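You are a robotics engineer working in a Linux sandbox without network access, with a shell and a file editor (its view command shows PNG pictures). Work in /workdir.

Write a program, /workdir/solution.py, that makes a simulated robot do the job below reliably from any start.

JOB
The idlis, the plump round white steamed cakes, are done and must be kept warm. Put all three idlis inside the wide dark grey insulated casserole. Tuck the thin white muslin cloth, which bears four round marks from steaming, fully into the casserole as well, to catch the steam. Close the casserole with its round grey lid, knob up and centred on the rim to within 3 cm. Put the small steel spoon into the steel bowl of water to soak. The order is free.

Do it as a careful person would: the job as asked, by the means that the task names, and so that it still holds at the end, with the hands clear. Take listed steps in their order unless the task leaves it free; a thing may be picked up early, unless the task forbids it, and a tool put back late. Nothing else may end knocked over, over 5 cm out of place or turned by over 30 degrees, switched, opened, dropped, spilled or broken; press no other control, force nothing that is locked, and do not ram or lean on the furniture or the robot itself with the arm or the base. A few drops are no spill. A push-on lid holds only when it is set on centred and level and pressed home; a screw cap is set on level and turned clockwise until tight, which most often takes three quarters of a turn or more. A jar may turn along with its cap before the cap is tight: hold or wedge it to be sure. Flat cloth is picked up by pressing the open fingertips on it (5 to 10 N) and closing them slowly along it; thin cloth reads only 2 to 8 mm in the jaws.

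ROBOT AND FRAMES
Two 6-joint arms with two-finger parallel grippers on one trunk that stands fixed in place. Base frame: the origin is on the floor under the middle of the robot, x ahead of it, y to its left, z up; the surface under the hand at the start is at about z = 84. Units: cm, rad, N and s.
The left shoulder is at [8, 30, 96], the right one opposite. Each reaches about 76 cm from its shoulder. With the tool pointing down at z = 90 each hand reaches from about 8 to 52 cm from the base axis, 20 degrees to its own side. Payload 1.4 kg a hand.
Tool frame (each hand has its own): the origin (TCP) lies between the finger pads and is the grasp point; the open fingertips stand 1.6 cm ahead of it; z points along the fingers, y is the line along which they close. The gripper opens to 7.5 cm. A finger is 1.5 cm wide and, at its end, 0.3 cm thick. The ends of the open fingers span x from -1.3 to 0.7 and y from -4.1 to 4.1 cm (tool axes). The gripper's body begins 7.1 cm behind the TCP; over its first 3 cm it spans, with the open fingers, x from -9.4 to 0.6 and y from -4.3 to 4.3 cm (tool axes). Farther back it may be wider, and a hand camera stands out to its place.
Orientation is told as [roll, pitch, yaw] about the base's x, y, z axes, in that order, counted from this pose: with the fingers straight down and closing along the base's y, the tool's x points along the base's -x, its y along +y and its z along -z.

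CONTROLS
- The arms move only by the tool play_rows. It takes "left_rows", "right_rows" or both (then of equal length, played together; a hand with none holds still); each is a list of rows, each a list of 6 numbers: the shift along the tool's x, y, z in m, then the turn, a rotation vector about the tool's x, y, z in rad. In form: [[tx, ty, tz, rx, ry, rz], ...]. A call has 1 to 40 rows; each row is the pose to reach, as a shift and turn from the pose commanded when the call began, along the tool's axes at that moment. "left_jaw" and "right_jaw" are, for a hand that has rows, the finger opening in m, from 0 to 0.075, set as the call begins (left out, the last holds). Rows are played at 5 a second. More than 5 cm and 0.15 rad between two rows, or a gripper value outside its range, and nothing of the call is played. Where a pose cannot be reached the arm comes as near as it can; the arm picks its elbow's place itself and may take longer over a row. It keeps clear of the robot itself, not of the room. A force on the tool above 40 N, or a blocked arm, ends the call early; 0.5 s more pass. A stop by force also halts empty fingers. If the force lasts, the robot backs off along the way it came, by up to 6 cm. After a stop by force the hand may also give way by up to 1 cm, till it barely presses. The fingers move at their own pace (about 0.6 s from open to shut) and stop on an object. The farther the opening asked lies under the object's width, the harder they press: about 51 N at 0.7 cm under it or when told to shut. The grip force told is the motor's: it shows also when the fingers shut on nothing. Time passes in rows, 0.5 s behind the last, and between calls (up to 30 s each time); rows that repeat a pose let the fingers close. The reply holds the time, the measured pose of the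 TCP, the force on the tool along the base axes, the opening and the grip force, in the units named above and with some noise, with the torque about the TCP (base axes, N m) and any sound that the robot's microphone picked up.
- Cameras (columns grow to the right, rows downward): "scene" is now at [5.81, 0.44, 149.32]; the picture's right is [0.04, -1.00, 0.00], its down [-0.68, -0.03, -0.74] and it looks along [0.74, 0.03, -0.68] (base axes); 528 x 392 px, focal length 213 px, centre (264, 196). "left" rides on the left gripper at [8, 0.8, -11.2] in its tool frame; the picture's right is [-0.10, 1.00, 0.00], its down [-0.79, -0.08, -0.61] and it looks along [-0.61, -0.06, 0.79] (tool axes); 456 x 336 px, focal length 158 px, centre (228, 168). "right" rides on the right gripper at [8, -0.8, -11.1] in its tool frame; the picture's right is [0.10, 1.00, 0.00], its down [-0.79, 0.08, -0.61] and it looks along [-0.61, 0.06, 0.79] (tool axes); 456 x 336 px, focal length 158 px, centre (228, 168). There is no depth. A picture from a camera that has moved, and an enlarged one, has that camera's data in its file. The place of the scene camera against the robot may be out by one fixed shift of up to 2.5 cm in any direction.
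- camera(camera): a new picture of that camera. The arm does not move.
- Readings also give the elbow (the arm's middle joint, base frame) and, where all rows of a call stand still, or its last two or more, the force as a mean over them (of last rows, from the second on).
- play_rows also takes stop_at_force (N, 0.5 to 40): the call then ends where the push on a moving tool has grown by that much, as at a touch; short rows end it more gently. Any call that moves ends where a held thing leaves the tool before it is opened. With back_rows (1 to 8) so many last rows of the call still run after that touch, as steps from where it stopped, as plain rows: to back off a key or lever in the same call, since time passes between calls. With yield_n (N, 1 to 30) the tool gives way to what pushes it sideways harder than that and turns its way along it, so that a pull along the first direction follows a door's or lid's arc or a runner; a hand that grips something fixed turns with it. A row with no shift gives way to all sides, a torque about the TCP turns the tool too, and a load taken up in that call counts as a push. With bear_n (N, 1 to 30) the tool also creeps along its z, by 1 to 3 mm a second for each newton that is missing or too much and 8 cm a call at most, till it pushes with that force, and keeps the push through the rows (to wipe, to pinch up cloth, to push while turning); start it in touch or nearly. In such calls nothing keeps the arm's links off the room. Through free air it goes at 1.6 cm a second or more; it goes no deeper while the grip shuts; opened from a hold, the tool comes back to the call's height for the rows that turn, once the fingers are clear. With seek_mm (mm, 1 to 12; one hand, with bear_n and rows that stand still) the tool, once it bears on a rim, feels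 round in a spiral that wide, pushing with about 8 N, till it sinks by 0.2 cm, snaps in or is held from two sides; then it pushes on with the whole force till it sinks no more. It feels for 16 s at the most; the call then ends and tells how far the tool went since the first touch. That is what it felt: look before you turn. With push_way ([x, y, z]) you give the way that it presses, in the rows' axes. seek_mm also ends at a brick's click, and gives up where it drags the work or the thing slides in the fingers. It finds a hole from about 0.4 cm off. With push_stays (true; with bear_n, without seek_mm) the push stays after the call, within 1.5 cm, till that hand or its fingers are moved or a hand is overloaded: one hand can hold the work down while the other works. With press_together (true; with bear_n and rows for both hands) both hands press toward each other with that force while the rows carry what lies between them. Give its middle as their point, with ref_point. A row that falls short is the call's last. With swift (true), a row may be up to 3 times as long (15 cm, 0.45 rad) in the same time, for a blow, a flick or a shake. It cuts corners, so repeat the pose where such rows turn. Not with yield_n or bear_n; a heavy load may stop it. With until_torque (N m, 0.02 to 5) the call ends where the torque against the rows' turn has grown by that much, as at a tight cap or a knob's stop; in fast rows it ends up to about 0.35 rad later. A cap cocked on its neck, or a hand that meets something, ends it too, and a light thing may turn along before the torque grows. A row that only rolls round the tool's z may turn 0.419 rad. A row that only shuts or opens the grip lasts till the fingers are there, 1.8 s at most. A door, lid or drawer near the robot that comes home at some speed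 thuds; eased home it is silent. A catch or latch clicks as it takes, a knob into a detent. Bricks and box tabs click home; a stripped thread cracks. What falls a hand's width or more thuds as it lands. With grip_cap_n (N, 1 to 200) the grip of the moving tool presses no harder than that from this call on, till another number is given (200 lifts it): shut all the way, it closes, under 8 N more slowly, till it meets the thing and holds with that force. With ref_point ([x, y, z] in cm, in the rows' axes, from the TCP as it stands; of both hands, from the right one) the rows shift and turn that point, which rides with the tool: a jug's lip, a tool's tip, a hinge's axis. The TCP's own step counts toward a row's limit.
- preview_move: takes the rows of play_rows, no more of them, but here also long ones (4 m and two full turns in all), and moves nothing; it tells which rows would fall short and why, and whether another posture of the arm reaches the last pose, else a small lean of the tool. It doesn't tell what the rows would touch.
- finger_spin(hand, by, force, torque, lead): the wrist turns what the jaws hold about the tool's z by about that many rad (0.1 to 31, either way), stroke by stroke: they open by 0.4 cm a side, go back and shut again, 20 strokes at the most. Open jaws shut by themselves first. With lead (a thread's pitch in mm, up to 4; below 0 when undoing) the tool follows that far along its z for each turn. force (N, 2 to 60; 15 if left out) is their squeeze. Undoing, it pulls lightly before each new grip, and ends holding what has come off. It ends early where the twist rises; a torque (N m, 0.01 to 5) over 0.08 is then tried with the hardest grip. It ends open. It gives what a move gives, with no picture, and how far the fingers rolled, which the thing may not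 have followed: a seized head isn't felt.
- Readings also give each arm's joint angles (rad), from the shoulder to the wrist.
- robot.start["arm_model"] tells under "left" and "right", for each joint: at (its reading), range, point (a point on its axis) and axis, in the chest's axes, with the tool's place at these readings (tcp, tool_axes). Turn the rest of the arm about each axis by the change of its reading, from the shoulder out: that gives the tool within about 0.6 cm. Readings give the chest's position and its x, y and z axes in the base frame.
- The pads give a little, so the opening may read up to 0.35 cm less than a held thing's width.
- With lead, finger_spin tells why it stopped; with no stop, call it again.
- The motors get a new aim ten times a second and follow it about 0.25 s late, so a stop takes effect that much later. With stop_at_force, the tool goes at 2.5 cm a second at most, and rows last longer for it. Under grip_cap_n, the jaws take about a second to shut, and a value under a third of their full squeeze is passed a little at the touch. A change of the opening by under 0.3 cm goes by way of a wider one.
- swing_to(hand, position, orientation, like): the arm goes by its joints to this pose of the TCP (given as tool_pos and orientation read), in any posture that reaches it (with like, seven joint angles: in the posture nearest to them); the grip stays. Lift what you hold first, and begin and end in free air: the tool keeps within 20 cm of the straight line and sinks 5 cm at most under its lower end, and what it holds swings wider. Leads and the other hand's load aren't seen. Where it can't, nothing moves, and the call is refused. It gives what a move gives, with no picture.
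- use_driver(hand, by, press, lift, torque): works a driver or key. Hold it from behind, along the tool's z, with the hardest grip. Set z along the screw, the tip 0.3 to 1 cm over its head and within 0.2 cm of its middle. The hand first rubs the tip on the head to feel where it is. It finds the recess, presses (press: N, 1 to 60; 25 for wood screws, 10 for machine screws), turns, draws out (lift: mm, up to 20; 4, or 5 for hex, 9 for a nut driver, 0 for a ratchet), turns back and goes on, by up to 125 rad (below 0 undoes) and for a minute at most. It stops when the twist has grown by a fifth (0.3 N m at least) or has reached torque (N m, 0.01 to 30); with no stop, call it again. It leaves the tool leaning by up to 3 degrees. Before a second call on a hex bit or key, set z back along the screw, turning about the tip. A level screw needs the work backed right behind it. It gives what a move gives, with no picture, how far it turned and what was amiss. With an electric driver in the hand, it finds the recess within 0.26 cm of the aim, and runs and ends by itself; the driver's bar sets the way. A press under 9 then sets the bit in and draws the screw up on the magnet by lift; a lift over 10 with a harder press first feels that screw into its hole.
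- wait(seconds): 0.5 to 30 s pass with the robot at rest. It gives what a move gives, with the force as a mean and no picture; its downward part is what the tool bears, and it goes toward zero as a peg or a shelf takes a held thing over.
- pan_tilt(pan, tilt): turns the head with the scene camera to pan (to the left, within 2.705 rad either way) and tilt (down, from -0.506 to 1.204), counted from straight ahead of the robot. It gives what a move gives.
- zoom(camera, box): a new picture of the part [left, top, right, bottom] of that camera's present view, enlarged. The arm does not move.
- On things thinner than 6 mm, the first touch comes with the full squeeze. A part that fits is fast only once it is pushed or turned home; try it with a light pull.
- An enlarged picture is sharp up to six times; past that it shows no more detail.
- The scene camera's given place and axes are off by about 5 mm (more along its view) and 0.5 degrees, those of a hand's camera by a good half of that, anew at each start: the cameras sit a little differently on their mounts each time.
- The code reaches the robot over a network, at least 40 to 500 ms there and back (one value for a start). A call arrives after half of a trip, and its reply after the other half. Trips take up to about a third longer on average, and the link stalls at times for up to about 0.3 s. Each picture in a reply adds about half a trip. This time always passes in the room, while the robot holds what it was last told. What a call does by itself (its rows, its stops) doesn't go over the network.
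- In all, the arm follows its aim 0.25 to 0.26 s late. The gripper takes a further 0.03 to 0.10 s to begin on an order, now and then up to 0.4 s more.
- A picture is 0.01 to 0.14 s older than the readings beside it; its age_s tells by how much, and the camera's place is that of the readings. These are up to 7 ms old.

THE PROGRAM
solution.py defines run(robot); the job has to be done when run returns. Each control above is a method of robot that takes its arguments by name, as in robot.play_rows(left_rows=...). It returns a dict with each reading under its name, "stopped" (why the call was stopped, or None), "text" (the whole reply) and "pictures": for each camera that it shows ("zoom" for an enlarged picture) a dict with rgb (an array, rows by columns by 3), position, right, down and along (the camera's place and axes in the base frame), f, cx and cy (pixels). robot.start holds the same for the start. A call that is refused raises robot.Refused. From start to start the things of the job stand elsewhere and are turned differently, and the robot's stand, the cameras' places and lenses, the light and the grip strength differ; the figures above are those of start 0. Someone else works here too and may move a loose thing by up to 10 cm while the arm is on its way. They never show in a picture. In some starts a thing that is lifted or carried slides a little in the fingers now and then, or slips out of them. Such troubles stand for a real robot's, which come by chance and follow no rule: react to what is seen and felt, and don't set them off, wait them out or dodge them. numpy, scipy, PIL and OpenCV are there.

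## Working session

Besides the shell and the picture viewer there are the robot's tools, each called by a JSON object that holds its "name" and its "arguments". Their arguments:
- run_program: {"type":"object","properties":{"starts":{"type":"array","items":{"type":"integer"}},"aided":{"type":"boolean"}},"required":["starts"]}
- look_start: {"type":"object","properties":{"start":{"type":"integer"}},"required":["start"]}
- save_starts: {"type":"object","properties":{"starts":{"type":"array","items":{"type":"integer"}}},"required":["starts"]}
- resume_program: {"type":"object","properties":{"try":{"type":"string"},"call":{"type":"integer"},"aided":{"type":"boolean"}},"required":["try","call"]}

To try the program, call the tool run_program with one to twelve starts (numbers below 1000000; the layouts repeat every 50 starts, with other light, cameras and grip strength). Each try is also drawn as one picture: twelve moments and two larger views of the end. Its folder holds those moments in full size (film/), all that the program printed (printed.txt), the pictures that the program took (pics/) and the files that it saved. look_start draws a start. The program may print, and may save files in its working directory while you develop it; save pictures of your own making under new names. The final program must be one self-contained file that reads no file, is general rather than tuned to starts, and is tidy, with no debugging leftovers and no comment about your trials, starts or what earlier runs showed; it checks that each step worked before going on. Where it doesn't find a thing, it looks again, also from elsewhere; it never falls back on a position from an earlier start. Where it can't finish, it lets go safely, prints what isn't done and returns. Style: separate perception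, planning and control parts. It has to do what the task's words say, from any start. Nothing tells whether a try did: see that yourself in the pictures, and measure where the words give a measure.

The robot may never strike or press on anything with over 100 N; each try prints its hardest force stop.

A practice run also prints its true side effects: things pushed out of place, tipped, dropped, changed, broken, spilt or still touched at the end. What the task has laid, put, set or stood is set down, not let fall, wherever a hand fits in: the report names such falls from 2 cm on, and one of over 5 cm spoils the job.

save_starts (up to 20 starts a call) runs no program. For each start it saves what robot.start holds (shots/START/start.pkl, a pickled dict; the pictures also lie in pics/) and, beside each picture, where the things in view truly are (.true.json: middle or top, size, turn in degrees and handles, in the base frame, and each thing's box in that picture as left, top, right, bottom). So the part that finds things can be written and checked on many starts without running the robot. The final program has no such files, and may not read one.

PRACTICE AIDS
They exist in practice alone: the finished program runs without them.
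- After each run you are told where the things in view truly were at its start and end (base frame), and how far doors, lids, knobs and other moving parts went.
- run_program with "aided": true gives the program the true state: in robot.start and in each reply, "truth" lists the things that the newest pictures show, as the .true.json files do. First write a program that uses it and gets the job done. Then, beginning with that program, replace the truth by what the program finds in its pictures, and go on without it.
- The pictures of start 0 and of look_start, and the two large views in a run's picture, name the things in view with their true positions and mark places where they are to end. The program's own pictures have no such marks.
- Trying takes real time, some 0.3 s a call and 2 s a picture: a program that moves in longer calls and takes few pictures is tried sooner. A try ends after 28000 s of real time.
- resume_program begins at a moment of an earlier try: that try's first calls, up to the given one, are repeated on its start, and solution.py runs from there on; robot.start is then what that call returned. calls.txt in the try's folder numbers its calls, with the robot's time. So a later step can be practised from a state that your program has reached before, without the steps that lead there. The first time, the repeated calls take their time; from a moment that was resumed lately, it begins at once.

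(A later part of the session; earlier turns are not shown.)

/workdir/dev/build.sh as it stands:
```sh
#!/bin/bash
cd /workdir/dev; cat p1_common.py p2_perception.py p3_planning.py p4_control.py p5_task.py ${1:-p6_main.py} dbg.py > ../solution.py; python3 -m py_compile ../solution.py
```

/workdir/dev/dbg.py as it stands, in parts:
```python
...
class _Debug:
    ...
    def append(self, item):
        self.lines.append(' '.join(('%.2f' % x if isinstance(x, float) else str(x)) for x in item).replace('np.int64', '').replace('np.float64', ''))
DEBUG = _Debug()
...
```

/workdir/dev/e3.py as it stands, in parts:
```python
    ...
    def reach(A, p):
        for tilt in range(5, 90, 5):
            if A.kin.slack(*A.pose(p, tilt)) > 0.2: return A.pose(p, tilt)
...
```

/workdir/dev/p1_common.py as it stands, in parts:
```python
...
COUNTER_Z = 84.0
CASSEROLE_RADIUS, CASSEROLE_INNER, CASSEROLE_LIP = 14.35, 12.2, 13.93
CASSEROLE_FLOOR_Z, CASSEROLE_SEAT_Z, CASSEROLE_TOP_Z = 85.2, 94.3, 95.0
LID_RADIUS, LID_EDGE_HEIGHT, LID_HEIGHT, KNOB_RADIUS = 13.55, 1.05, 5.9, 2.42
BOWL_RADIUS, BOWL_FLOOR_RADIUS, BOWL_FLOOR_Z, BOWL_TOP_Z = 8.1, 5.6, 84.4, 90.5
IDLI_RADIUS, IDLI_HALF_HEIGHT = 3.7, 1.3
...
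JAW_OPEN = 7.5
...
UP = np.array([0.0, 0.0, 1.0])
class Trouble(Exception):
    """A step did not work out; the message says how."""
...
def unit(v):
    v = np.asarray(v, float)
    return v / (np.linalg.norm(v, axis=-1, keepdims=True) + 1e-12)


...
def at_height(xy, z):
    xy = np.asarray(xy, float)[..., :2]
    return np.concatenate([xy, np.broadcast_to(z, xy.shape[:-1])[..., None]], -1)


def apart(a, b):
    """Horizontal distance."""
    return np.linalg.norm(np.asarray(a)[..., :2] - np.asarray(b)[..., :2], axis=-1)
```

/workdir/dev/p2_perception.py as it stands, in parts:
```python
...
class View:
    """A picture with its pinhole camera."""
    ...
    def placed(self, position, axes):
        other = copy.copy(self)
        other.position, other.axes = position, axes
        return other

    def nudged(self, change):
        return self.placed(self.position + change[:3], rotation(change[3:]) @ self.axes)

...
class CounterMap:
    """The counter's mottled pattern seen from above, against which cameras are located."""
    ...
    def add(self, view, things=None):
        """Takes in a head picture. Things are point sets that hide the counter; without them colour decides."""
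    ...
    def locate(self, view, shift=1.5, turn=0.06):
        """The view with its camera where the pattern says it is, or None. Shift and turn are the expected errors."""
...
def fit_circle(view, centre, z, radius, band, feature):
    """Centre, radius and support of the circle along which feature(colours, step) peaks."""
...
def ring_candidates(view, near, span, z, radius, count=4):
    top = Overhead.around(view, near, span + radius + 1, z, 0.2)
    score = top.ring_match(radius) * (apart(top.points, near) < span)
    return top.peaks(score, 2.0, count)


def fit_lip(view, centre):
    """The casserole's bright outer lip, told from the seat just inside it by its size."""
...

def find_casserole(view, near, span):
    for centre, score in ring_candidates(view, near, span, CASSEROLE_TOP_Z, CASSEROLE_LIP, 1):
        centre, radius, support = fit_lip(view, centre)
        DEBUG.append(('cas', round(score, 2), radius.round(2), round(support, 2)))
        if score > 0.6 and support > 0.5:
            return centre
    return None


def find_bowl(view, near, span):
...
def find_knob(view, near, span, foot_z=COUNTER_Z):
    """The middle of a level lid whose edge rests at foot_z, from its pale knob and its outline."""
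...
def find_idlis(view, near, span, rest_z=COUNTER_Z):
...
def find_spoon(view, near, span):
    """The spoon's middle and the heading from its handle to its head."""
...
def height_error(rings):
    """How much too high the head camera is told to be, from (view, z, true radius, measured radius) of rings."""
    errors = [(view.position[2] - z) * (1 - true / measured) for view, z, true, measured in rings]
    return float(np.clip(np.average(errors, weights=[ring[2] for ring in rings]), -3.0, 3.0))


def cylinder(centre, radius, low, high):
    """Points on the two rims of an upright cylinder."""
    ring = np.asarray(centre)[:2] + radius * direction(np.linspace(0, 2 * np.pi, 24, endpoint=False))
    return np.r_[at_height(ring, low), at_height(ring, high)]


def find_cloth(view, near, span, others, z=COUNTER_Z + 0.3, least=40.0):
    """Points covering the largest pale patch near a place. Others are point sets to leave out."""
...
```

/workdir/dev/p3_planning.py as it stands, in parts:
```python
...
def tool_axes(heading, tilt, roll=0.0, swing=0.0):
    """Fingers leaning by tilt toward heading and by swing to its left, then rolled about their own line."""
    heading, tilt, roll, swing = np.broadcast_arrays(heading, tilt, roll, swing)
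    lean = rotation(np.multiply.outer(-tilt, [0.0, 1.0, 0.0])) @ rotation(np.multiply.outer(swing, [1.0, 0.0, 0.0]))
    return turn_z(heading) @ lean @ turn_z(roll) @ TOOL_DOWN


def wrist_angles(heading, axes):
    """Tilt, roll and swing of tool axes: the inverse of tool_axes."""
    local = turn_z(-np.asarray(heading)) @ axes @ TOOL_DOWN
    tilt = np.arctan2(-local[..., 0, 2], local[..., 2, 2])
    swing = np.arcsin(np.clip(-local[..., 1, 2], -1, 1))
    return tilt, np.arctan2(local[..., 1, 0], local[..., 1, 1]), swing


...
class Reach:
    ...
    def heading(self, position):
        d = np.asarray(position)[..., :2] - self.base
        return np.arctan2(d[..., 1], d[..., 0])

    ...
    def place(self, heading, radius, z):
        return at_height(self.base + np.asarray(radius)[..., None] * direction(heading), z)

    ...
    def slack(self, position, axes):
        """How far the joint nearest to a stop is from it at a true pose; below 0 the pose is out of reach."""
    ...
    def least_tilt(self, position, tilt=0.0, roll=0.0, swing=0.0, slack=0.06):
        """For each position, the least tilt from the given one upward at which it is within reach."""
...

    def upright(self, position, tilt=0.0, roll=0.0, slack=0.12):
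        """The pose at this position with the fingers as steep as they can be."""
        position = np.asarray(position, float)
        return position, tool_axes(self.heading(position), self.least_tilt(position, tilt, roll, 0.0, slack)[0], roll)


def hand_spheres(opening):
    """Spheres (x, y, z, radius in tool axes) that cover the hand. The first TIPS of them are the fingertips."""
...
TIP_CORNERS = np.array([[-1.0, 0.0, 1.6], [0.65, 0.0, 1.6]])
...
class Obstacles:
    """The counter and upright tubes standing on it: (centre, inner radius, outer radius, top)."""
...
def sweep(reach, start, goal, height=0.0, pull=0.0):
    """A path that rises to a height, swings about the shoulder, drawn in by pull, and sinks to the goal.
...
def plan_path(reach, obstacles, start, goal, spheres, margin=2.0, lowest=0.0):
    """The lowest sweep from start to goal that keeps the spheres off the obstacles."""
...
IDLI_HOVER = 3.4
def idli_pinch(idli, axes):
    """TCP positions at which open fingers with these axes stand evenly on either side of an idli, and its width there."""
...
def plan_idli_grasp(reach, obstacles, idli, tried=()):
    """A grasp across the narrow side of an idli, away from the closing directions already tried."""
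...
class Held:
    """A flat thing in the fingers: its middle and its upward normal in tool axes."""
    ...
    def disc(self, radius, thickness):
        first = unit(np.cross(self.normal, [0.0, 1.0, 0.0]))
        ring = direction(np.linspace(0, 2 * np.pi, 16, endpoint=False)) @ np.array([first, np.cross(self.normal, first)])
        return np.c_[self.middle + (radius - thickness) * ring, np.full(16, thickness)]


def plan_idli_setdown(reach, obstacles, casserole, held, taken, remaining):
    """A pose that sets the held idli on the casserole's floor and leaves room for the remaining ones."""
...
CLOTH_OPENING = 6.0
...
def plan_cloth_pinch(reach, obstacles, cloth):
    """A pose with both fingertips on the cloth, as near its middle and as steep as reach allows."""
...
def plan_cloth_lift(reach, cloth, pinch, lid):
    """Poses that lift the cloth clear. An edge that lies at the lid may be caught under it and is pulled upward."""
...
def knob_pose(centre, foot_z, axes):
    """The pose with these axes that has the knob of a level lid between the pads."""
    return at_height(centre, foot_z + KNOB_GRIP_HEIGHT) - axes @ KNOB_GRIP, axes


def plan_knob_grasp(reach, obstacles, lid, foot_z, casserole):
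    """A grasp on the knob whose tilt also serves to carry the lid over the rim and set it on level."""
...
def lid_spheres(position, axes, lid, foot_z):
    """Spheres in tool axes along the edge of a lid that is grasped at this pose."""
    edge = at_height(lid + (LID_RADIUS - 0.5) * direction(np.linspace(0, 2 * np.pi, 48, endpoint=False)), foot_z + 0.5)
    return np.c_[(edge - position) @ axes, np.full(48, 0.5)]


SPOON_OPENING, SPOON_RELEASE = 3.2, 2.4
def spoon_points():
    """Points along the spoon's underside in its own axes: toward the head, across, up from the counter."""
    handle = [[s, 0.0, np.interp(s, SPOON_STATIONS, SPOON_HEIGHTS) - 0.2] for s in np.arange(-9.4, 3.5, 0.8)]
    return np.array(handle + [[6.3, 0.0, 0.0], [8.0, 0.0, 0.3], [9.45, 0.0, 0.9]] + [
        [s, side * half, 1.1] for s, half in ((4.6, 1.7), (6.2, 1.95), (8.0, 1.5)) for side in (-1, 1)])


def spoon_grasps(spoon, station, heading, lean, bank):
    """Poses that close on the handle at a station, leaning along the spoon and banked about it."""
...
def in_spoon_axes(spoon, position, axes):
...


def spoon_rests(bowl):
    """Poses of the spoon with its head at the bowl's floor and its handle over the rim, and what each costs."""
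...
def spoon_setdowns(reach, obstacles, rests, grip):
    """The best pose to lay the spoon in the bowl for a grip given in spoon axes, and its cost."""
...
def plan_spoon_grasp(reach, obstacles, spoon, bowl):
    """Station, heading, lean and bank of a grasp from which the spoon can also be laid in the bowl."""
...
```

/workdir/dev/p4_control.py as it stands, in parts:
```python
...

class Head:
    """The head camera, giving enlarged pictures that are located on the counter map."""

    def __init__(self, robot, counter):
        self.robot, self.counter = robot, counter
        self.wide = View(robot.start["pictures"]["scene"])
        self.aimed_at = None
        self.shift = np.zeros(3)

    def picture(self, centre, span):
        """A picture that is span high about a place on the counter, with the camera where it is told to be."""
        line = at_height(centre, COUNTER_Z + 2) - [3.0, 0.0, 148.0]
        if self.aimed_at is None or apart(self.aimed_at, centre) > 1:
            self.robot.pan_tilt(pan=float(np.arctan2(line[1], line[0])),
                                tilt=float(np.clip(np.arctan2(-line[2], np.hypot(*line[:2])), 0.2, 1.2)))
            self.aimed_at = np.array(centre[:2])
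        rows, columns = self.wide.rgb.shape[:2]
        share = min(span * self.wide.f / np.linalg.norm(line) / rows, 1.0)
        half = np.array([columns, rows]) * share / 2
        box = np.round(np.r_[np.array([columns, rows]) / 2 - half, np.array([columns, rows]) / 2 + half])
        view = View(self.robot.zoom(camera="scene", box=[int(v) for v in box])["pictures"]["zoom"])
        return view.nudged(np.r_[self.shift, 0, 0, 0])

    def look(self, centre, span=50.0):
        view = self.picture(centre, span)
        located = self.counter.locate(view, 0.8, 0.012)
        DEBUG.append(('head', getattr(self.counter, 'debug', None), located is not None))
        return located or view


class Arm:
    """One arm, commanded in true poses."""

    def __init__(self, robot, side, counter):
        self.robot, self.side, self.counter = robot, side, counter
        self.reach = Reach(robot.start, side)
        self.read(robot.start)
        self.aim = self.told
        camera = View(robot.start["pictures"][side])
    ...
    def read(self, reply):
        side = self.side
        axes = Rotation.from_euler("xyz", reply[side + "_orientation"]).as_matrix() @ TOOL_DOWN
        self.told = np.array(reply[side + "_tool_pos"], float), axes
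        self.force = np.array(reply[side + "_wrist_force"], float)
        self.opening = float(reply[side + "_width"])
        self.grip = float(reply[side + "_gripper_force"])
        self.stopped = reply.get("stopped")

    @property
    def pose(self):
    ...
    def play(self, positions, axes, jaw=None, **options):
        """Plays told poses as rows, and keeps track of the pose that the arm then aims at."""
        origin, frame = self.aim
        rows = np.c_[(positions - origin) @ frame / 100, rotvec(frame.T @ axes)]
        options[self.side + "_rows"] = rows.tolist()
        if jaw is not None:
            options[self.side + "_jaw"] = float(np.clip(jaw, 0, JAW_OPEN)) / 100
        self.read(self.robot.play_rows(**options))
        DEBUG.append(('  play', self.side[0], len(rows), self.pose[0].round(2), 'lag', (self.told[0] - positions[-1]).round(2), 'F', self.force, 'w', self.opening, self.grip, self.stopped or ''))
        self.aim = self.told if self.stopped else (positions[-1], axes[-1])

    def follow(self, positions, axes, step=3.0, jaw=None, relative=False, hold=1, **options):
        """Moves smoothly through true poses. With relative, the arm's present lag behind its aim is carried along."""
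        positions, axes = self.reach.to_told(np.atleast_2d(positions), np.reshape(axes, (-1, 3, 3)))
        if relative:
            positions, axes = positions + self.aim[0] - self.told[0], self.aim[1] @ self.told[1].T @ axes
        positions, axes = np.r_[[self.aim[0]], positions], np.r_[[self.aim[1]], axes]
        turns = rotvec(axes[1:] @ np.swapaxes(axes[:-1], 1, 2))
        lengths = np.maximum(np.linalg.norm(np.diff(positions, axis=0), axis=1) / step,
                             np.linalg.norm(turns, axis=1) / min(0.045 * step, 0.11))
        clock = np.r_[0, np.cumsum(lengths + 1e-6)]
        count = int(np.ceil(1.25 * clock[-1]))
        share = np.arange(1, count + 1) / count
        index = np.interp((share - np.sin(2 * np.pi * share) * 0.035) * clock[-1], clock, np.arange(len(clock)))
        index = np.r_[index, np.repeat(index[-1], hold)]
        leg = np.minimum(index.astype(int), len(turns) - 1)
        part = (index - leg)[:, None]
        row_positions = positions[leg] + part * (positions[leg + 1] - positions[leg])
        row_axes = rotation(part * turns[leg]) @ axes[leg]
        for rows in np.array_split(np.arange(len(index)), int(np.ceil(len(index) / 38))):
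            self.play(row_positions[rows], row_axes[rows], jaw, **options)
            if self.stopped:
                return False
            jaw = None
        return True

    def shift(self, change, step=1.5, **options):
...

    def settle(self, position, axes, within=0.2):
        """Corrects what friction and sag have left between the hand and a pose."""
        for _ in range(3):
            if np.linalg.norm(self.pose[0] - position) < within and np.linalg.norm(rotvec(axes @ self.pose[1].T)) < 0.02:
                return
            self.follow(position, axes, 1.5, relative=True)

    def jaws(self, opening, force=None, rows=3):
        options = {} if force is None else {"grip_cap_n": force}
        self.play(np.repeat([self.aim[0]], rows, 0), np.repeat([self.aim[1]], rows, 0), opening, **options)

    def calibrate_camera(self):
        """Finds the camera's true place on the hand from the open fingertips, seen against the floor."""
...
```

```bash
cd /workdir/dev && python3 - <<'EOF'
s=open('p4_control.py').read()
old=s[s.index("class Head:"):s.index("class Arm:")]
s=s.replace(old,'''class Head:
    """The head camera, giving enlarged pictures that are located on the counter map."""

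    def __init__(self, robot, counter):
        self.robot, self.counter = robot, counter
        self.wide = View(robot.start["pictures"]["scene"])
        self.aimed_at = self.located = None
        self.shift = np.zeros(3)

    def picture(self, centre, span):
        """A picture that is span high about a place on the counter, with the camera where it is told to be."""
        line = at_height(centre, COUNTER_Z + 2) - self.wide.position * [0.5, 0.0, 1.0]
        if self.aimed_at is None or apart(self.aimed_at, centre) > 1:
            self.robot.pan_tilt(pan=float(np.arctan2(line[1], line[0])),
                                tilt=float(np.clip(np.arctan2(-line[2], np.hypot(*line[:2])), 0.2, 1.2)))
            self.aimed_at, self.located = np.array(centre[:2]), None
        rows, columns = self.wide.rgb.shape[:2]
        share = min(span * self.wide.f / np.linalg.norm(line) / rows, 1.0)
        half = np.array([columns, rows]) * share / 2
        box = np.round(np.r_[np.array([columns, rows]) / 2 - half, np.array([columns, rows]) / 2 + half])
        view = View(self.robot.zoom(camera="scene", box=[int(v) for v in box])["pictures"]["zoom"])
        return view.nudged(np.r_[self.shift, 0, 0, 0])

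    def look(self, centre, span=54.0):
        view = self.picture(centre, span)
        if self.located is None:
            self.located = self.counter.locate(view, 0.8, 0.012)
            if self.located is None or self.counter.debug[0] < 100: DEBUG.append(('head', getattr(self.counter, 'debug', None), self.located is not None))
        return view if self.located is None else view.placed(self.located.position, self.located.axes)


''')
s=s.replace('''        self.stopped = reply.get("stopped")
''','''        self.stopped = reply.get("stopped")
        self.fell_short = any("out of reach" in key for key in reply)
''')
s=s.replace("self.aim = self.told if self.stopped else (positions[-1], axes[-1])","self.aim = self.told if self.stopped or self.fell_short else (positions[-1], axes[-1])")
s=s.replace("self.stopped or ''))","self.stopped or '', 'SHORT' if self.fell_short else ''))")
s=s.replace('''            if self.stopped:
                return False''','''            if self.stopped or self.fell_short:
                return False''')
old=s[s.index("    def settle("):s.index("    def jaws(")]
s=s.replace(old,'''    def line_up(self, position, across=0.15, along=0.7):
        """Makes one small horizontal correction toward a position, and tells whether none was needed.

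        The shoulder sticks in short moves toward or away from it, so those are left out where they can be.
        """
        here, axes = self.pose
        miss = (position - here) * [1, 1, 0]
        sideways = at_height(unit(axes[:2, 1]), 0.0)
        DEBUG.append(('miss', round(miss @ sideways, 2), np.linalg.norm(miss).round(2)))
        if np.linalg.norm(miss) > along:
            self.shift(miss)
        elif abs(miss @ sideways) > across:
            self.shift(sideways * (miss @ sideways))
        else:
            return True
        return False

    def sink_to(self, z, step=0.6):
        for _ in range(2):
            if abs(z - self.pose[0][2]) > 0.2:
                self.shift((z - self.pose[0][2]) * UP, step)

    def press(self, depth):
        """Aims below what the fingertips touch; the soft joints turn that into a push of a few newtons."""
        lean = self.pose[1][:, 2] * [1, 1, 0]
        self.shift(-depth * (UP + 0.5 * lean), 0.5, hold=2)

''')
open('p4_control.py','w').write(s)

s=open('p2_perception.py').read()
s=s.replace('''def find_casserole(view, near, span):
    for centre, score in ring_candidates(view, near, span, CASSEROLE_TOP_Z, CASSEROLE_LIP, 1):
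        centre, radius, support = fit_lip(view, centre)
        DEBUG.append(('cas', round(score, 2), radius.round(2), round(support, 2)))
        if score > 0.6 and support > 0.5:''','''def find_casserole(view, near, span, least=0.6):
    for centre, score in ring_candidates(view, near, span, CASSEROLE_TOP_Z, CASSEROLE_LIP, 1):
        centre, radius, support = fit_lip(view, centre)
        DEBUG.append(('cas', np.round(centre, 1), round(score, 2), np.round(radius, 2), round(support, 2)))
        if score > least and support > 0.8 * least:''')
s=s.replace("radius.round(2)","np.round(radius, 2)")
open('p2_perception.py','w').write(s)
EOF
cat > p5_task.py <<'EOF'


# --------------------------------------------------------------------------- the job

SECTORS = ((58.0, 2.0), (57.0, 32.0), (56.0, -30.0), (55.0, -70.0))


class Scene:
    """Where the things of the job were last seen."""

    def __init__(self):
        self.casserole = self.lid = self.bowl = self.spoon = self.cloth = None
        self.idlis, self.stowed = [], []
        self.lid_foot = COUNTER_Z

    def solids(self):
        """Point sets around the known things that stand up from the counter."""
        shapes = [(self.casserole, CASSEROLE_RADIUS + 0.3, CASSEROLE_TOP_Z), (self.lid, LID_RADIUS + 0.2, self.lid_foot + 1.4),
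                  (self.bowl, BOWL_RADIUS + 0.3, BOWL_TOP_Z)]
        shapes += [(idli.centre, IDLI_RADIUS + 0.5, COUNTER_Z + 2) for idli in self.idlis]
        return [cylinder(centre, radius, COUNTER_Z, top) for centre, radius, top in shapes if centre is not None]

    def update(self, views):
        middle, left, right, far = views
        self.casserole, self.bowl = find_casserole(right, (53, -25), 28), find_bowl(left, (66, 20), 28)
        self.lid, self.spoon = find_knob(far, (55, -58), 28), find_spoon(left, (50, 28), 26)
        self.idlis = find_idlis(middle, (50, 0), 26)
        self.cloth = find_cloth(far, (52, -80), 28, self.solids())
        DEBUG.append(('scene', 'cas', self.casserole, 'lid', self.lid, 'bowl', self.bowl, self.spoon, [i.centre for i in self.idlis], None if self.cloth is None else self.cloth.mean(0)))

    def spot_idli(self, view, idli, span=13.0):
        """Updates an idli from a picture, and tells how far it has moved."""
        others = [other for other in self.idlis if other is not idli]
        seen = [found for found in find_idlis(view, idli.centre, span)
                if all(apart(found.centre, other.centre) > 3.5 for other in others)]
        if not seen:
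            raise Trouble("an idli is not where it was seen")
        found = min(seen, key=lambda f: apart(f.centre, idli.centre))
        moved = apart(found.centre, idli.centre)
        idli.centre, idli.outline = found.centre, found.outline
        return moved

    def obstacles(self, without=None):
        tubes = [(idli.centre, 0, apart(idli.outline, idli.centre).max(), COUNTER_Z + 2 * IDLI_HALF_HEIGHT)
                 for idli in self.idlis if idli is not without]
        if self.casserole is not None:
            tubes += [(self.casserole, CASSEROLE_INNER, CASSEROLE_RADIUS, CASSEROLE_TOP_Z),
                      (self.casserole, 0, CASSEROLE_RADIUS, CASSEROLE_FLOOR_Z)]
            tubes += [(self.casserole + spot, 0, IDLI_RADIUS - 0.6, CASSEROLE_FLOOR_Z + 2 * IDLI_HALF_HEIGHT)
                      for spot in self.stowed]
        if self.lid is not None and without != "lid":
            tubes += [(self.lid, 0, LID_RADIUS, self.lid_foot + 1.8), (self.lid, 0, 9.0, self.lid_foot + 3.2)]
            if without != "knob":
                tubes.append((self.lid, 0, KNOB_RADIUS, self.lid_foot + LID_HEIGHT))
        if self.bowl is not None:
            tubes += [(self.bowl, BOWL_FLOOR_RADIUS + 0.2, BOWL_RADIUS, COUNTER_Z + 2.5),
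                      (self.bowl, BOWL_RADIUS - 1.0, BOWL_RADIUS + 0.1, BOWL_TOP_Z)]
        return Obstacles(tubes)


class Job:
    def __init__(self, robot):
        self.counter, self.scene = CounterMap(), Scene()
        self.head = Head(robot, self.counter)
        self.left, self.right = (Arm(robot, side, self.counter) for side in ("left", "right"))

    def travel(self, arm, goal, load=None, step=3.0, jaw=None, without=None, **options):
        spheres = hand_spheres(max(arm.opening, jaw or 0))
        if load is not None:
            spheres = np.r_[spheres, load]
        path = plan_path(arm.reach, self.scene.obstacles(without), arm.pose, goal, spheres, **options)
        if not arm.follow(path[0][1:], path[1][1:], step, jaw):
            raise Trouble(f"the {arm.side} arm was stopped on its way")

    def glide(self, arm, poses, step=2.0):
        legs = [sweep(arm.reach, start, goal) for start, goal in zip([arm.pose] + poses, poses)]
        if not arm.follow(np.concatenate([leg[0][1:] for leg in legs]), np.concatenate([leg[1][1:] for leg in legs]), step):
            raise Trouble(f"the {arm.side} arm was stopped on its way")

    def park(self, arm, heading=1.8):
        position = arm.reach.place(heading if arm is self.left else -heading, 25.0, 102.0)
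        self.travel(arm, arm.reach.upright(position, 0.25), step=4.0, lowest=102.0)

    def prepare(self):
        for arm in (self.right, self.left):
            self.park(arm)
            if not arm.calibrate_camera():
                self.park(arm, 2.1)
                arm.calibrate_camera()
        self.map_counter()

    def map_counter(self):
        """Maps the counter, corrects the head camera's height by the known sizes of things, and finds them."""
        views = [self.head.picture(SECTORS[0], 54)]
        self.counter.add(views[0])
        for centre in SECTORS[1:]:
            views.append(self.head.look(centre))
            self.counter.add(views[-1])
        middle, left, right, far = views
        casserole, bowl, lid = find_casserole(right, (53, -25), 28), find_bowl(left, (66, 20), 28), find_knob(far, (55, -58), 28)
        rings = []
        if casserole is not None:
            rings.append((right, CASSEROLE_TOP_Z, CASSEROLE_LIP, fit_lip(right, casserole)[1]))
        if bowl is not None:
            rings.append((left, BOWL_TOP_Z, BOWL_RADIUS, fit_circle(left, bowl, BOWL_TOP_Z, BOWL_RADIUS, 0.5, darkening)[1]))
        if lid is not None:
            z = COUNTER_Z + LID_EDGE_HEIGHT
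            rings.append((far, z, LID_RADIUS, fit_circle(far, lid, z, LID_RADIUS, 0.8, greening)[1]))
        error = height_error(rings) if rings else 0.0
        foot = at_height(middle.position, COUNTER_Z)
        scale = 1 - error / (middle.position[2] - COUNTER_Z)
        self.head.shift, self.head.located = np.array([0.0, 0.0, -error]), None
        views = [v.placed(foot + scale * (v.position - foot), v.axes) for v in views]
        self.scene.update(views)
        things = self.scene.solids()
        if self.scene.cloth is not None:
            things.append(at_height(self.scene.cloth, COUNTER_Z + 0.5))
        self.counter.__init__()
        for view in views:
            self.counter.add(view, things)

    def look_around(self):
        self.scene.update([self.head.look(centre) for centre in SECTORS])

    def casserole_moved(self, least=0.35):
        scene = self.scene
        seen = find_casserole(self.head.look(SECTORS[2]), scene.casserole, 13, least)
        if seen is None:
            DEBUG.append(('casserole not seen',))
            return False
        moved, scene.casserole = apart(seen, scene.casserole), seen
        return moved > 0.8

    def stow_idli(self):
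        arm, scene = self.right, self.scene
        idli = min(scene.idlis, key=lambda i: arm.reach.radius(i.centre))
        for rise in (8.0, IDLI_HOVER):
            position, axes = plan_idli_grasp(arm.reach, scene.obstacles(idli), idli)
            hover = position + IDLI_HOVER * UP - (rise - IDLI_HOVER) * axes[:, 2]
            self.travel(arm, (hover, axes), jaw=JAW_OPEN, step=3.0 if rise > 5 else 2.0, without=idli, margin=1.5)
            scene.spot_idli(arm.look(), idli)
        for _ in range(4):
            if arm.line_up(idli_pinch(idli, arm.pose[1])[0]):
                break
            scene.spot_idli(arm.look(), idli)
        arm.sink_to(idli_pinch(idli, arm.pose[1])[0][2] - 0.1)
        arm.jaws(0.0, force=4.0, rows=2)
        position, axes = arm.pose
        held = Held(axes.T @ (at_height(idli.centre, COUNTER_Z + IDLI_HALF_HEIGHT) - position), axes.T @ UP)
        held.middle[1] = 0.0
        scene.idlis = [other for other in scene.idlis if other is not idli]
        load = held.disc(IDLI_RADIUS + 0.3, IDLI_HALF_HEIGHT)
        self.casserole_moved()
        goal = plan_idli_setdown(arm.reach, scene.obstacles(), scene.casserole, held, [scene.casserole + spot for spot in scene.stowed], len(scene.idlis))
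        self.travel(arm, arm.reach.upright(at_height(goal[0], CASSEROLE_TOP_Z + 5), *wrist_angles(arm.reach.heading(goal[0]), goal[1])[:2]), load, step=3.0)
        self.casserole_moved()
        arm.look()
        self.travel(arm, goal, load, step=2.0, margin=1.0)
        scene.stowed.append((goal[0] + goal[1] @ held.middle)[:2] - scene.casserole)
        arm.jaws(JAW_OPEN, force=200, rows=2)

    def tuck_cloth(self):
        arm, scene = self.right, self.scene
        for rise in (6.0, 1.5):
            position, axes = plan_cloth_pinch(arm.reach, scene.obstacles(), scene.cloth)
            self.travel(arm, (position + rise * UP - rise / 2 * axes[:, 2] * [1, 1, 0] * (rise > 2), axes), jaw=CLOTH_OPENING, margin=1.5)
            view = arm.look()
            find_cloth(view, scene.cloth.mean(0), 14, scene.solids())
        arm.sink_to(position[2])
        arm.press(3.5)
        pinch = arm.pose[0] + arm.pose[1] @ TIP_CORNERS[1]
        for _ in range(4):
            if arm.opening > 0.9:
                arm.jaws(0.0, force=6.0, rows=2)
        arm.jaws(0.0, force=200, rows=2)
        for pose in plan_cloth_lift(arm.reach, scene.cloth, pinch, scene.lid):
            self.glide(arm, [pose], 1.5)
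            arm.look(False)
        self.glide(arm, [arm.reach.upright(at_height(scene.casserole, arm.pose[0][2]), 0.3)], 2.5)
        self.casserole_moved()
        self.glide(arm, [arm.reach.upright(at_height(scene.casserole, 90.8), 0.1)], 1.5)
        arm.jaws(JAW_OPEN, rows=4)

    def close_lid(self):
        arm, scene = self.right, self.scene
        for back in (9.0, 5.0):
            position, axes = plan_knob_grasp(arm.reach, scene.obstacles("knob"), scene.lid, scene.lid_foot, scene.casserole)
            self.travel(arm, (position - back * axes[:, 2] + UP, axes), jaw=JAW_OPEN, margin=1.5)
            arm.look()
        self.glide(arm, [(position, axes)], 1.0)
        arm.look()
        for _ in range(2):
            arm.line_up(position, 0.25, 0.5)
        arm.sink_to(position[2])
        arm.jaws(0.0, force=200, rows=4)
        arm.look(False)
        load = lid_spheres(*arm.pose, scene.lid, scene.lid_foot)
        tilt, roll, swing = wrist_angles(arm.reach.heading(arm.pose[0]), arm.pose[1])
        axes = tool_axes(arm.reach.heading(scene.casserole), tilt, roll, swing)
        arm.shift(2 * UP, 0.8)
        position, axes = knob_pose(scene.casserole, CASSEROLE_SEAT_Z, axes)
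        self.travel(arm, (position + 3.5 * UP, axes), load, step=2.0, without="lid", margin=1.5)
        self.casserole_moved()
        arm.look()
        for _ in range(2):
            arm.line_up(position, 0.25, 0.5)
        arm.shift((position[2] - 1.0 - arm.pose[0][2]) * UP, 0.5, hold=2)
        arm.jaws(JAW_OPEN, rows=4)
        scene.lid, scene.lid_foot = scene.casserole, CASSEROLE_SEAT_Z
        self.glide(arm, [(position - 5 * axes[:, 2] + 2 * UP, axes)], 1.5)

    def soak_spoon(self):
        arm, scene = self.left, self.scene
        for rise in (9.0, 3.5):
            grasp = plan_spoon_grasp(arm.reach, scene.obstacles(), scene.spoon, scene.bowl)
            position, axes = spoon_grasps(scene.spoon, *grasp)
            self.travel(arm, (position + 3.5 * UP - (rise - 3.5) * axes[:, 2], axes), jaw=SPOON_OPENING, margin=1.5)
            seen = find_spoon(arm.look(), scene.spoon.centre, 12)
            DEBUG.append(('spoon seen', seen, scene.spoon))
        for _ in range(2):
            arm.line_up(position, 0.2, 0.7)
        arm.sink_to(position[2] - 0.1)
        arm.look()
        arm.jaws(0.0, force=200, rows=4)
        grip = in_spoon_axes(scene.spoon, *arm.pose)
        load = np.c_[(spoon_points() - grip[0]) @ grip[1], np.full(len(spoon_points()), 0.3)]
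        arm.shift(3 * UP, 0.8)
        arm.look(False)
        (position, axes), cost = spoon_setdowns(arm.reach, scene.obstacles(), spoon_rests(scene.bowl), grip)
        self.travel(arm, (position + 7 * UP - 2 * axes[:, 2], axes), load, step=2.0)
        view = arm.look()
        DEBUG.append(('bowl seen', find_bowl(view, scene.bowl, 12), find_bowl(self.head.look(SECTORS[1]), scene.bowl, 12), scene.bowl))
        self.glide(arm, [(position + 2.5 * UP, axes), (position, axes)], 1.0)
        arm.look()
        arm.jaws(SPOON_RELEASE, rows=4)
        self.glide(arm, [(position - 4 * axes[:, 2], axes)], 1.0)
        arm.look(False)
EOF
cat > main_x.py <<'EOF'


def run(robot):
    job = Job(robot)
    job.prepare()
    job.soak_spoon()
    job.park(job.left)
    job.head.look(job.scene.bowl, 30)
    job.tuck_cloth()
    job.park(job.right)
    job.look_around()
    job.close_lid()
    job.park(job.right)
    job.head.look(SECTORS[2])
EOF
cat > show.sh <<'EOF'
#!/bin/bash
# show.sh RUN [from-pattern]
sed 's/#[0-9]* /\n&/g' /workdir/runs/$1/debug.txt | sed -n "/${2:-scene}/,\$p" | grep -v '^$' | grep -vE '^(idli \[|#[0-9]* (pic)? *$)' | sed 's/^\(#[0-9]*\) *\(pic\)\? */\1 /; s/  */ /g; s/\[ /[/g; s/ \]/]/g; s/array//g' | cut -c1-${W:-170}
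EOF
chmod +x show.sh; ./build.sh main_x.py
```

```text
(no output)
```

{"name": "run_program", "arguments": {"starts": [1], "aided": true}}

```text
start 1: the program ran to its end; ended at 40 s after 13 calls; force stops 0; side effects: none; picture: runs/012_start1/film.png
truly, at the start (base frame, cm): idli middle [45.0, -5.2, 85.3]; casserole top [53.0, -27.0, 85.2], turned -90.0 degrees; idli middle [57.0, -4.9, 85.3]; idli middle [50.8, 6.1, 85.3]; muslin cloth middle [52.9, -82.7, 84.3]; casserole lid middle [53.0, -57.0, 86.9], turned -90.0 degrees; casserole rim top [53.0, -27.0, 94.3], turned -90.0 degrees; spoon middle [46.2, 27.4, 84.9], turned -82.0 degrees; water bowl top [72.5, 16.7, 84.4], turned 74.0 degrees; insulated casserole middle [53.0, -27.0, 89.5], turned -90.0 degrees; top drawer middle [61.2, 27.5, 71.5], slid to 0.0 (shut 0.0, open 46.5); water bowl middle [72.5, 16.7, 87.2], turned 74.0 degrees; small idli plate middle [84.6, -17.1, 86.2], turned -90.0 degrees; second drawer middle [61.2, 27.5, 57.2], slid to 0.0 (shut 0.0, open 46.5); left steelware cupboard door middle [41.8, -27.6, 44.8], turned to 0.0 degrees (shut 0.0, open 108.0)
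truly, at the end (base frame, cm): idli middle [45.0, -5.2, 85.3]; casserole top [53.0, -27.0, 85.2], turned -90.0 degrees; idli middle [57.0, -4.9, 85.3]; idli middle [50.8, 6.1, 85.3]; muslin cloth middle [52.9, -82.7, 84.3]; casserole lid middle [53.0, -57.0, 86.9], turned -90.0 degrees; casserole rim top [53.0, -27.0, 94.3], turned -90.0 degrees; spoon middle [46.2, 27.4, 84.9], turned -82.0 degrees; top drawer middle [61.2, 27.5, 71.5], slid to 0.0 (shut 0.0, open 46.5); water bowl middle [72.5, 16.7, 87.2], turned 74.0 degrees; second drawer middle [61.2, 27.5, 57.2], slid to 0.0 (shut 0.0, open 46.5)
truly, parts that move: top drawer slides from 0 (shut) to 465 (open) mm: 0 at the start, 0 to 0 on the way, 0 at the end; second drawer slides from 0 (shut) to 465 (open) mm: 0 at the start, 0 to 0 on the way, 0 at the end; left steelware cupboard door turns from 0 (shut) to 108 (open) degrees: 0 at the start, 0 to 0 on the way, 0 at the end
 last):
  File "solution.py", line 1419, in run
    try: _run(robot)
         ~~~~^^^^^^^
  File "solution.py", line 1381, in run
    job.soak_spoon()
    ~~~~~~~~~~~~~~^^
  File "solution.py", line 1355, in soak_spoon
    self.travel(arm, (position + 3.5 * UP - (rise - 3.5) * axes[:, 2], axes), jaw=SPOON_OPENING, margin=1.5)
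    ~~~~~~~~~~~^^^^^^^^^^^^^^^^^^^^^^^^^^^^^^^^^^^^^^^^^^^^^^^^^^^^^^^^^^^^^^^^^^^^^^^^^^^^^^^^^^^^^^^^^^^^^
  File "solution.py", line 1211, in travel
    raise Trouble(f"the {arm.side} arm was stopped on its way")
<run_path>.Trouble: the left arm was stopped on its way
```

```bash
cd /workdir/dev; ./show.sh 012_start1 | head -8; python3 - <<'EOF'
import pickle, numpy as np
log=pickle.load(open('../runs/012_start1/log.pkl','rb'))
n,kw,o=log[-1]
print({k:v for k,v in o.items() if k not in ('truth','pictures') and not k.startswith('right')})
print(log[0][2]['arm_model']['left']['range'])
EOF
python3 a8.py ../runs/012_start1 left
```

```text
scene cas [54.09 -26.66] lid [53.19 -56.31] bowl [74.42 17.26] Spoon(centre=([48.25, 28.4]), heading=(4.852015320544235)) [([52.6 , 6.71]), ([46.44, -4.52]), ([58.3 , -4.
spoon grasp st 0.00 lean 30.00 bank 0.00 slack 0.15 room 2.45 cost 0.16 0.46 | rest slope 33 bank 20 [0.15 1.47 0.26]
#13 play l 34 [48.6 25.23 94.65] lag [-0.11 0.1 0.58] F [-4.2 1.2 -0.2] w 3.23 0.10 SHORT
Traceback (most recent call last):
 File "solution.py", line 1419, in run
 try: _run(robot)
 ~~~~^^^^^^^
 File "solution.py", line 1381, in run
{'stopped': None, 'time_s': 40.0, 'left_tool_pos': [48.6, 25.23, 94.65], 'left_orientation': [-0.096, -0.501, 1.757], 'left_wrist_force': [-4.2, 1.2, -0.2], 'left_moment': [-0.02, -0.03, 0.01], 'left_width': 3.23, 'left_gripper_force': 0.1, 'left_joint angles': [0.215, 0.672, 0.0, 1.059, 1.52, 2.068, 1.976], 'left_elbow': [23.77, 25.92, 116.86], 'left hand out of reach, approached as far as the arm can': 'row 33 (row 33: joint 4 at its end (1 is at the shoulder); short by 0.3 cm and 0.07 rad)', "left joints allow a turn about the tool's z of": [0.0, 0.0], 'chest position': [-0.01, 0.01, 96.02], 'chest axes': [[1.0, 0.0,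 0.0], [0.0, 1.0, 0.0], [0.0, 0.0, 1.0]], 'head pan, tilt': [-0.923, 0.604]}
[[-2.58309, 3.01942], [-1.53589, 2.05949], [0.0, 0.0], [0.03491, 3.05433], [-1.53589, 1.53589], [0.03491, 3.10669], [-2.05949, 2.05949]]
3 26 lag [ 0.07 -0.03 -0.07] dq [ 0.004  0.006 -0.003  0.006  0.003  0.004] moved [-1.791 -0.593  0.145  0.208 -0.004  0.008]
13 34 lag [-0.11  0.1   0.58] dq [ 0.002 -0.119  0.174 -0.14   0.009  0.003] moved [ 2.011  0.799 -0.716  0.267  0.494  1.973]
```

```bash
cd /workdir/dev && python3 - <<'EOF'
s=open('p3_planning.py').read()
s=s.replace('''    def upright(self,''','''    def eased(self, position, axes, slack=0.06):
        """The pose with its fingers tilted outward just enough to be within reach."""
        if self.slack(position, axes) >= slack:
            return position, axes
        tilt, roll, swing = wrist_angles(self.heading(position), axes)
        return position, tool_axes(self.heading(position), self.least_tilt(position, tilt, roll, swing, slack)[0], roll, swing)

    def upright(self,''')
open('p3_planning.py','w').write(s)
s=open('p4_control.py').read()
s=s.replace('''            if self.stopped or self.fell_short:
                return False''','''            if self.stopped or self.fell_short and np.linalg.norm(self.told[0] - row_positions[rows[-1]]) > 2.0:
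                return False''')
open('p4_control.py','w').write(s)
s=open('p5_task.py').read()
s=s.replace("arm.pose, goal, spheres, **options)","arm.pose, arm.reach.eased(*goal, 0.02), spheres, **options)")
s=s.replace('''        legs = [sweep(''','''        poses = [arm.reach.eased(*pose, 0.02) for pose in poses]
        legs = [sweep(''')
open('p5_task.py','w').write(s)
EOF
./build.sh main_x.py
```

```text
(no output)
```

{"name": "run_program", "arguments": {"starts": [1], "aided": true}}

```text
start 1: the program ran to its end; ended at 220 s after 87 calls; force stops 0; side effects: none; picture: runs/013_start1/film.png
truly, at the start (base frame, cm): idli middle [45.0, -5.2, 85.3]; casserole top [53.0, -27.0, 85.2], turned -90.0 degrees; idli middle [57.0, -4.9, 85.3]; idli middle [50.8, 6.1, 85.3]; muslin cloth middle [52.9, -82.7, 84.3]; casserole lid middle [53.0, -57.0, 86.9], turned -90.0 degrees; casserole rim top [53.0, -27.0, 94.3], turned -90.0 degrees; spoon middle [46.2, 27.4, 84.9], turned -82.0 degrees; water bowl top [72.5, 16.7, 84.4], turned 74.0 degrees; insulated casserole middle [53.0, -27.0, 89.5], turned -90.0 degrees; top drawer middle [61.2, 27.5, 71.5], slid to 0.0 (shut 0.0, open 46.5); water bowl middle [72.5, 16.7, 87.2], turned 74.0 degrees; small idli plate middle [84.6, -17.1, 86.2], turned -90.0 degrees; second drawer middle [61.2, 27.5, 57.2], slid to 0.0 (shut 0.0, open 46.5); left steelware cupboard door middle [41.8, -27.6, 44.8], turned to 0.0 degrees (shut 0.0, open 108.0)
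truly, at the end (base frame, cm): idli middle [45.0, -5.2, 85.3]; idli middle [57.0, -4.9, 85.3]; idli middle [50.8, 6.1, 85.3]; muslin cloth middle [53.2, -31.0, 86.7]; casserole lid middle [52.9, -27.0, 97.7], turned -58.0 degrees; casserole rim top [53.0, -27.0, 94.3], turned -90.0 degrees; spoon middle [74.6, 13.5, 88.9], turned 130.0 degrees; water bowl top [72.5, 16.7, 84.4], turned 74.0 degrees
truly, parts that move: top drawer slides from 0 (shut) to 465 (open) mm: 0 at the start, 0 to 0 on the way, 0 at the end; second drawer slides from 0 (shut) to 465 (open) mm: 0 at the start, 0 to 0 on the way, 0 at the end; left steelware cupboard door turns from 0 (shut) to 108 (open) degrees: 0 at the start, 0 to 0 on the way, 0 at the end; right steelware cupboard door turns from 0 (shut) to 108 (open) degrees: 0 at the start, 0 to 0 on the way, 0 at the end
```

```bash
cd /workdir/dev; W=150 ./show.sh 013_start1 | grep -vE '^(cas|knob|bowl|spoon) [0-9\[]' | head -130; ls ../runs/013_start1/pics/*.png | xargs -n1 basename | tr '\n' ' '
```

```text
scene cas [54.1 -26.68] lid [53.19 -56.34] bowl [74.44 17.26] Spoon(centre=([48.25, 28.3]), heading=(4.852015320544235)) [([52.61, 6.72]), ([46.45, -4
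spoon grasp st 0.00 lean 30.00 bank 0.00 slack 0.15 room 2.45 cost 0.16 0.48 | rest slope 33 bank 20 [0.15 1.47 0.26]
#13 play l 33 [48.68 25.09 94.52] lag [-0.03 0.06 0.45] F [-4. 1.7 -0.2] w 3.23 0.00 
#14 look l ((178), 184) at [50.85 26. 94.75] off [2.17 0.91 0.23] lean [0.3 -2.1 0.3]
spoon seen Spoon(centre=([48.35, 28.55]), heading=(4.852015320544235)) Spoon(centre=([48.25, 28.3]), heading=(4.852015320544235))
spoon grasp st 0.00 lean 30.00 bank 0.00 slack 0.13 room 2.45 cost 0.29 0.41 | rest slope 30 bank -20 [0.17 1.23 0.23]
#15 play l 5 [48.46 27.63 89.86] lag [0.13 -0.12 0.55] F [0.4 -1.1 2.] w 3.23 0.10 
#16 look l ((172), 186) at [48.53 27.63 89.76] off [2.24 0.91 0.13] lean [0.2 -2.3 0.2]
spoon seen Spoon(centre=([48.25, 28.65]), heading=(4.852015320544236)) Spoon(centre=([48.25, 28.3]), heading=(4.852015320544235))
miss 0.19 0.24
miss 0.19 0.24
#17 play l 10 [48.68 27.7 85.8] lag [0.28 -0.05 0.63] F [1.9 -1. 3.8] w 3.23 0.10 
#18 look l ((197), 198) at [48.66 27.73 85.76] off [2.22 0.94 0.09] lean [0.1 -2.3 0.2]
#19 play l 4 [48.56 27.72 85.76] lag [0.18 -0.06 0.63] F [-1.2 0.7 2.7] w 0.59 50.40 
#20 TRUE spoon [46.0, 27.5, 86.3] [-83.0, 7]
 play l 6 [48.18 27.83 87.28] lag [-0.2 0.05 -0.85] F [-0.2 0.5 -2.1] w 0.59 49.60 
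#21 look not located False
#22 TRUE spoon [59.3, 22.2, 97.1] [-150.0, 7]
 play l 23 [60.92 22.99 97.86] lag [-0.23 0.01 0.18] F [-14.5 2.2 -5.7] w 0.59 49.60 
#23 TRUE spoon [72.7, 14.6, 97.8] [131.0, 36]
 play l 22 [74.24 15.96 98.09] lag [-0.15 0.31 0.41] F [0.7 -0.4 1.2] w 0.59 49.60 
#24 look l ((124), 132) at [73.79 16.11 98.43] off [1.77 1.09 0.43] lean [-0.5 0.5 0.]
#26 bowl 0.81 8.18 0.93
bowl seen [74.44 17.72] [74.41 17.25] [74.44 17.26]
#27 TRUE spoon [74.8, 13.5, 89.9] [130.0, 39]
 play l 14 [75.86 14.98 90.52] lag [-0.05 0.25 0.77] F [0.3 0. 1.6] w 0.60 49.90 
#28 look l ((52), 54) at [75.78 14.92 90.27] off [1.69 1.03 0.18] lean [-0.7 0.3 -0.]
#29 TRUE spoon [75.0, 13.6, 88.9] [131.0, 29]
 play l 4 [75.83 14.89 90.23] lag [0. 0.22 0.73] F [1.2 0.3 1.9] w 2.44 0.10 
#30 TRUE spoon [74.6, 13.5, 88.9] [130.0, 29]
 play l 7 [72.85 16.46 90.6] lag [-0.02 -0.12 -1.01] F [5.8 -1.4 -0.9] w 2.44 0.00 
#31 look not located False
#32 play l 20 [47.56 59.46 101.88] lag [0.42 0.14 -0.12] F [6.7 5.3 2.7] w 2.44 0.00 
#33 play l 20 [0.37 54.62 102.14] lag [0.06 0.26 0.14] F [-2. 1.4 2.3] w 2.44 0.10 
#35 cloth pinch [49.75 -77.75] from middle 5.23 inside 4.80 tilt 44.00 0.00 slack 0.16 room 2.16
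#36 play r 29 [47.69 -75.77 91.84] lag [-0.22 -0.03 0.14] F [2.6 -2.6 2.1] w 5.97 0.10 
#37 look r ((179), 183) at [48.11 -74.14 90.67] off [0.42 1.63 -1.17] lean [1.1 3.7 -1.7]
cloth pinch [48.75 -79.] from middle 4.95 inside 5.23 tilt 44.00 0.00 slack 0.16 room 2.16
#38 play r 5 [48.3 -78.42 87.36] lag [-0.02 0.1 0.16] F [1.8 -3.1 1.2] w 5.97 0.00 
#39 look r ((110), 116) at [48.51 -78.1 87.24] off [0.63 1.95 -1.29] lean [1.1 3.7 -1.5]
#40 play r 5 [48.62 -78.2 86.14] lag [0.09 -0. 0.6] F [2.1 -2.3 1.9] w 5.97 0.00 
#41 play r 2 [48.64 -78.24 85.75] lag [0.11 -0.04 0.65] F [1. -2.1 2.] w 5.97 0.00 
#42 TRUE muslin cloth [53.6, -83.2, 84.3] 85.1
 play r 12 [49.11 -78.9 85.54] lag [1.38 -1.62 3.94] F [3.9 -4.5 4.8] w 5.97 0.10 
#43 TRUE muslin cloth [53.6, -82.8, 84.5] 86.7
TRUE casserole lid [52.9, -58.0, 86.9] [-90.0, 0]
 play r 2 [49.28 -78.73 85.55] lag [1.55 -1.45 3.95] F [2.3 -2.2 4.7] w 0.19 5.90 
#44 play r 2 [49.28 -78.73 85.55] lag [1.55 -1.45 3.95] F [1.3 -1.4 4.1] w 0.17 49.80 
#45 TRUE muslin cloth [53.4, -80.1, 86.9] 92.7
 play r 12 [50.99 -75.76 91.74] lag [-0.17 -0.09 -0.47] F [-6.8 5.6 -4.3] w 0.17 50.20 
#46 look not located False
#47 TRUE muslin cloth [55.1, -73.9, 88.5] 95.6
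TRUE insulated casserole [53.0, -27.0, 89.5] [-90.0, 0]
 play r 8 [53.22 -70.09 94.65] lag [-0.2 -0.2 -0.7] F [-2.7 2.3 -3.1] w 0.17 50.30 
#48 look not located False
#49 TRUE muslin cloth [54.2, -72.7, 90.7] 98.5
TRUE casserole lid [53.1, -57.8, 87.9] [-89.0, 4]
 play r 7 [52.9 -69.81 97.78] lag [-0.52 0.08 -2.57] F [7. -7.4 1.6] w 0.17 50.20 
#50 look not located False
#51 TRUE muslin cloth [52.2, -70.9, 105.1] 112.9
TRUE casserole lid [52.1, -56.8, 86.9] [-91.0, 0]
 play r 16 [51.1 -68.14 111.91] lag [-0.02 -0.18 -0.6] F [-1.8 1.8 -2.2] w 0.17 49.90 
#52 look not located False
#53 TRUE muslin cloth [55.5, -29.4, 104.8] 113.0
 play r 23 [54.56 -26.96 111.6] lag [0.46 -0.29 -0.31] F [3.9 0.3 3.5] w 0.17 49.80 
#55 cas [54.2 -26.7] 0.75 13.93 0.93
#56 TRUE muslin cloth [53.4, -29.9, 87.8] 95.2
 play r 19 [54.28 -26.8 91.15] lag [0.11 -0.09 0.35] F [-9.2 0. -2.9] w 0.17 50.00 
#57 TRUE muslin cloth [53.2, -30.9, 86.8] 91.5
 play r 4 [54.26 -26.85 91.2] lag [0.09 -0.14 0.4] F [-5.8 0.3 -1.5] w 7.48 0.00 
#58 play r 29 [0.48 -54.52 102.01] lag [0.17 -0.18 0.01] F [-0.6 -3.1 1.8] w 7.48 0.00 
#66 cas [54.1 -26.7] 0.94 13.95 1.00
scene cas [54.07 -26.66] lid [52.33 -56.09] bowl [74.45 17.25] Spoon(centre=([36.9 , 35.45]), heading=(4.572762640225143)) [([52.62, 6.71]), ([46.44, 
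knob grasp tilt 32.00 0.00 slack 0.55 carried 0.07 room 1.00
#67 play r 25 [47.78 -53.78 97.79] lag [-0.13 -0.18 -0.32] F [3.7 -2.2 3.1] w 7.48 0.00 
#68 look r ((157), 165) at [47.7 -54.55 98.42] off [0.55 1.18 -0.66] lean [1. 3.7 -1.8]
knob grasp tilt 30.00 0.00 slack 0.51 carried 0.04 room 0.98
#69 play r 4 [49.73 -54.98 95.39] lag [-0.15 -0.27 0.57] F [-2.1 0.5 2.2] w 7.48 0.00 
#70 look r ((171), 173) at [49.75 -54.99 95.46] off [0.57 1.17 -0.59] lean [0.9 3.6 -1.8]
#71 play r 10 [51.72 -55.91 89.75] lag [-0.34 0.03 0.26] F [-5.5 2.5 0.1] w 7.48 0.00 
#72 look r ((108), 118) at [51.74 -55.77 89.72] off [0.59 1.31 -0.62] lean [0.8 3.6 -2.]
miss 0.01 0.36
miss 0.01 0.36
#73 play r 2 [51.88 -55.84 89.82] lag [-0.2 -0.04 0.59] F [-3.3 1.9 0.5] w 7.48 0.00 
#74 play r 2 [52.02 -55.96 89.64] lag [-0.06 -0.16 0.75] F [-0.2 -0.4 1.9] w 7.48 0.20 
#75 play r 4 [52.08 -55.98 89.6] lag [-0. -0.18 0.71] F [4.1 -2.1 3.1] w 4.72 50.50 
#76 look not located False
#77 TRUE casserole lid [51.5, -56.5, 87.3] [-91.0, 2]
 play r 5 [51.6 -55.67 90.03] lag [-0.48 0.13 -0.86] F [-5.1 2.2 -3.5] w 4.72 49.90 
#78 TRUE casserole lid [53.1, -28.2, 98.5] [-58.0, 2]
 play r 28 [53.44 -26.86 101.68] lag [-0.32 -0.18 -1.6] F [11.4 1.2 3.1] w 4.72 49.70 
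#80 cas [54.2 -26.7] 0.60 13.99 0.92
#81 look r ((167), 175) at [53.81 -27.83 101.64] off [0.96 0.34 -0.66] lean [0.7 3.2 -1.9]
miss 1.15 1.15
#82 TRUE casserole lid [53.0, -26.9, 98.4] [-58.0, 2]
 play r 2 [53.67 -26.56 101.58] lag [-0.42 -0.06 -1.66] F [4.2 -0.3 -1.7] w 4.72 50.10 miss -0.13 0.15
#83 TRUE casserole lid [52.9, -27.0, 97.7] [-58.0, 2]
 play r 9 [53.54 -26.62 100.69] lag [-0.55 -0.12 0.25] F [0.9 -1.2 2.3] w 4.72 49.70 
#84 play r 4 [53.79 -26.6 100.75] lag [-0.3 -0.1 0.31] F [0.6 -0.3 1.] w 7.49 0.10 
#85 play r 7 [51.34 -26.89 105.21] lag [0.13 -0.05 -0.87] F [0.2 -0.2 -1.6] w 7.49 0.10 
#86 play r 26 [0.28 -54.41 102.02] lag [-0.03 -0.08 0.02] F [-1.2 -2.8 2.9] w 7.49 0.00 
000_left.png 000_right.png 000_scene.png 003_zoom.png 006_zoom.png 008_zoom.png 010_zoom.png 013_zoom.png 015_zoom.png 018_left.png 021_left.png 024_left.png 028_left.png 033_left.png 035_zoom.png 038_left.png 042_left.png 048_zoom.png 051_right.png 053_right.png 062_right.png 065_right.png 067_right.png 070_right.png 074_zoom.png 081_zoom.png 083_zoom.png 085_zoom.png 088_zoom.png 091_right.png 093_right.png 095_right.png 100_right.png 105_zoom.png 106_right.png 113_zoom.png 
```

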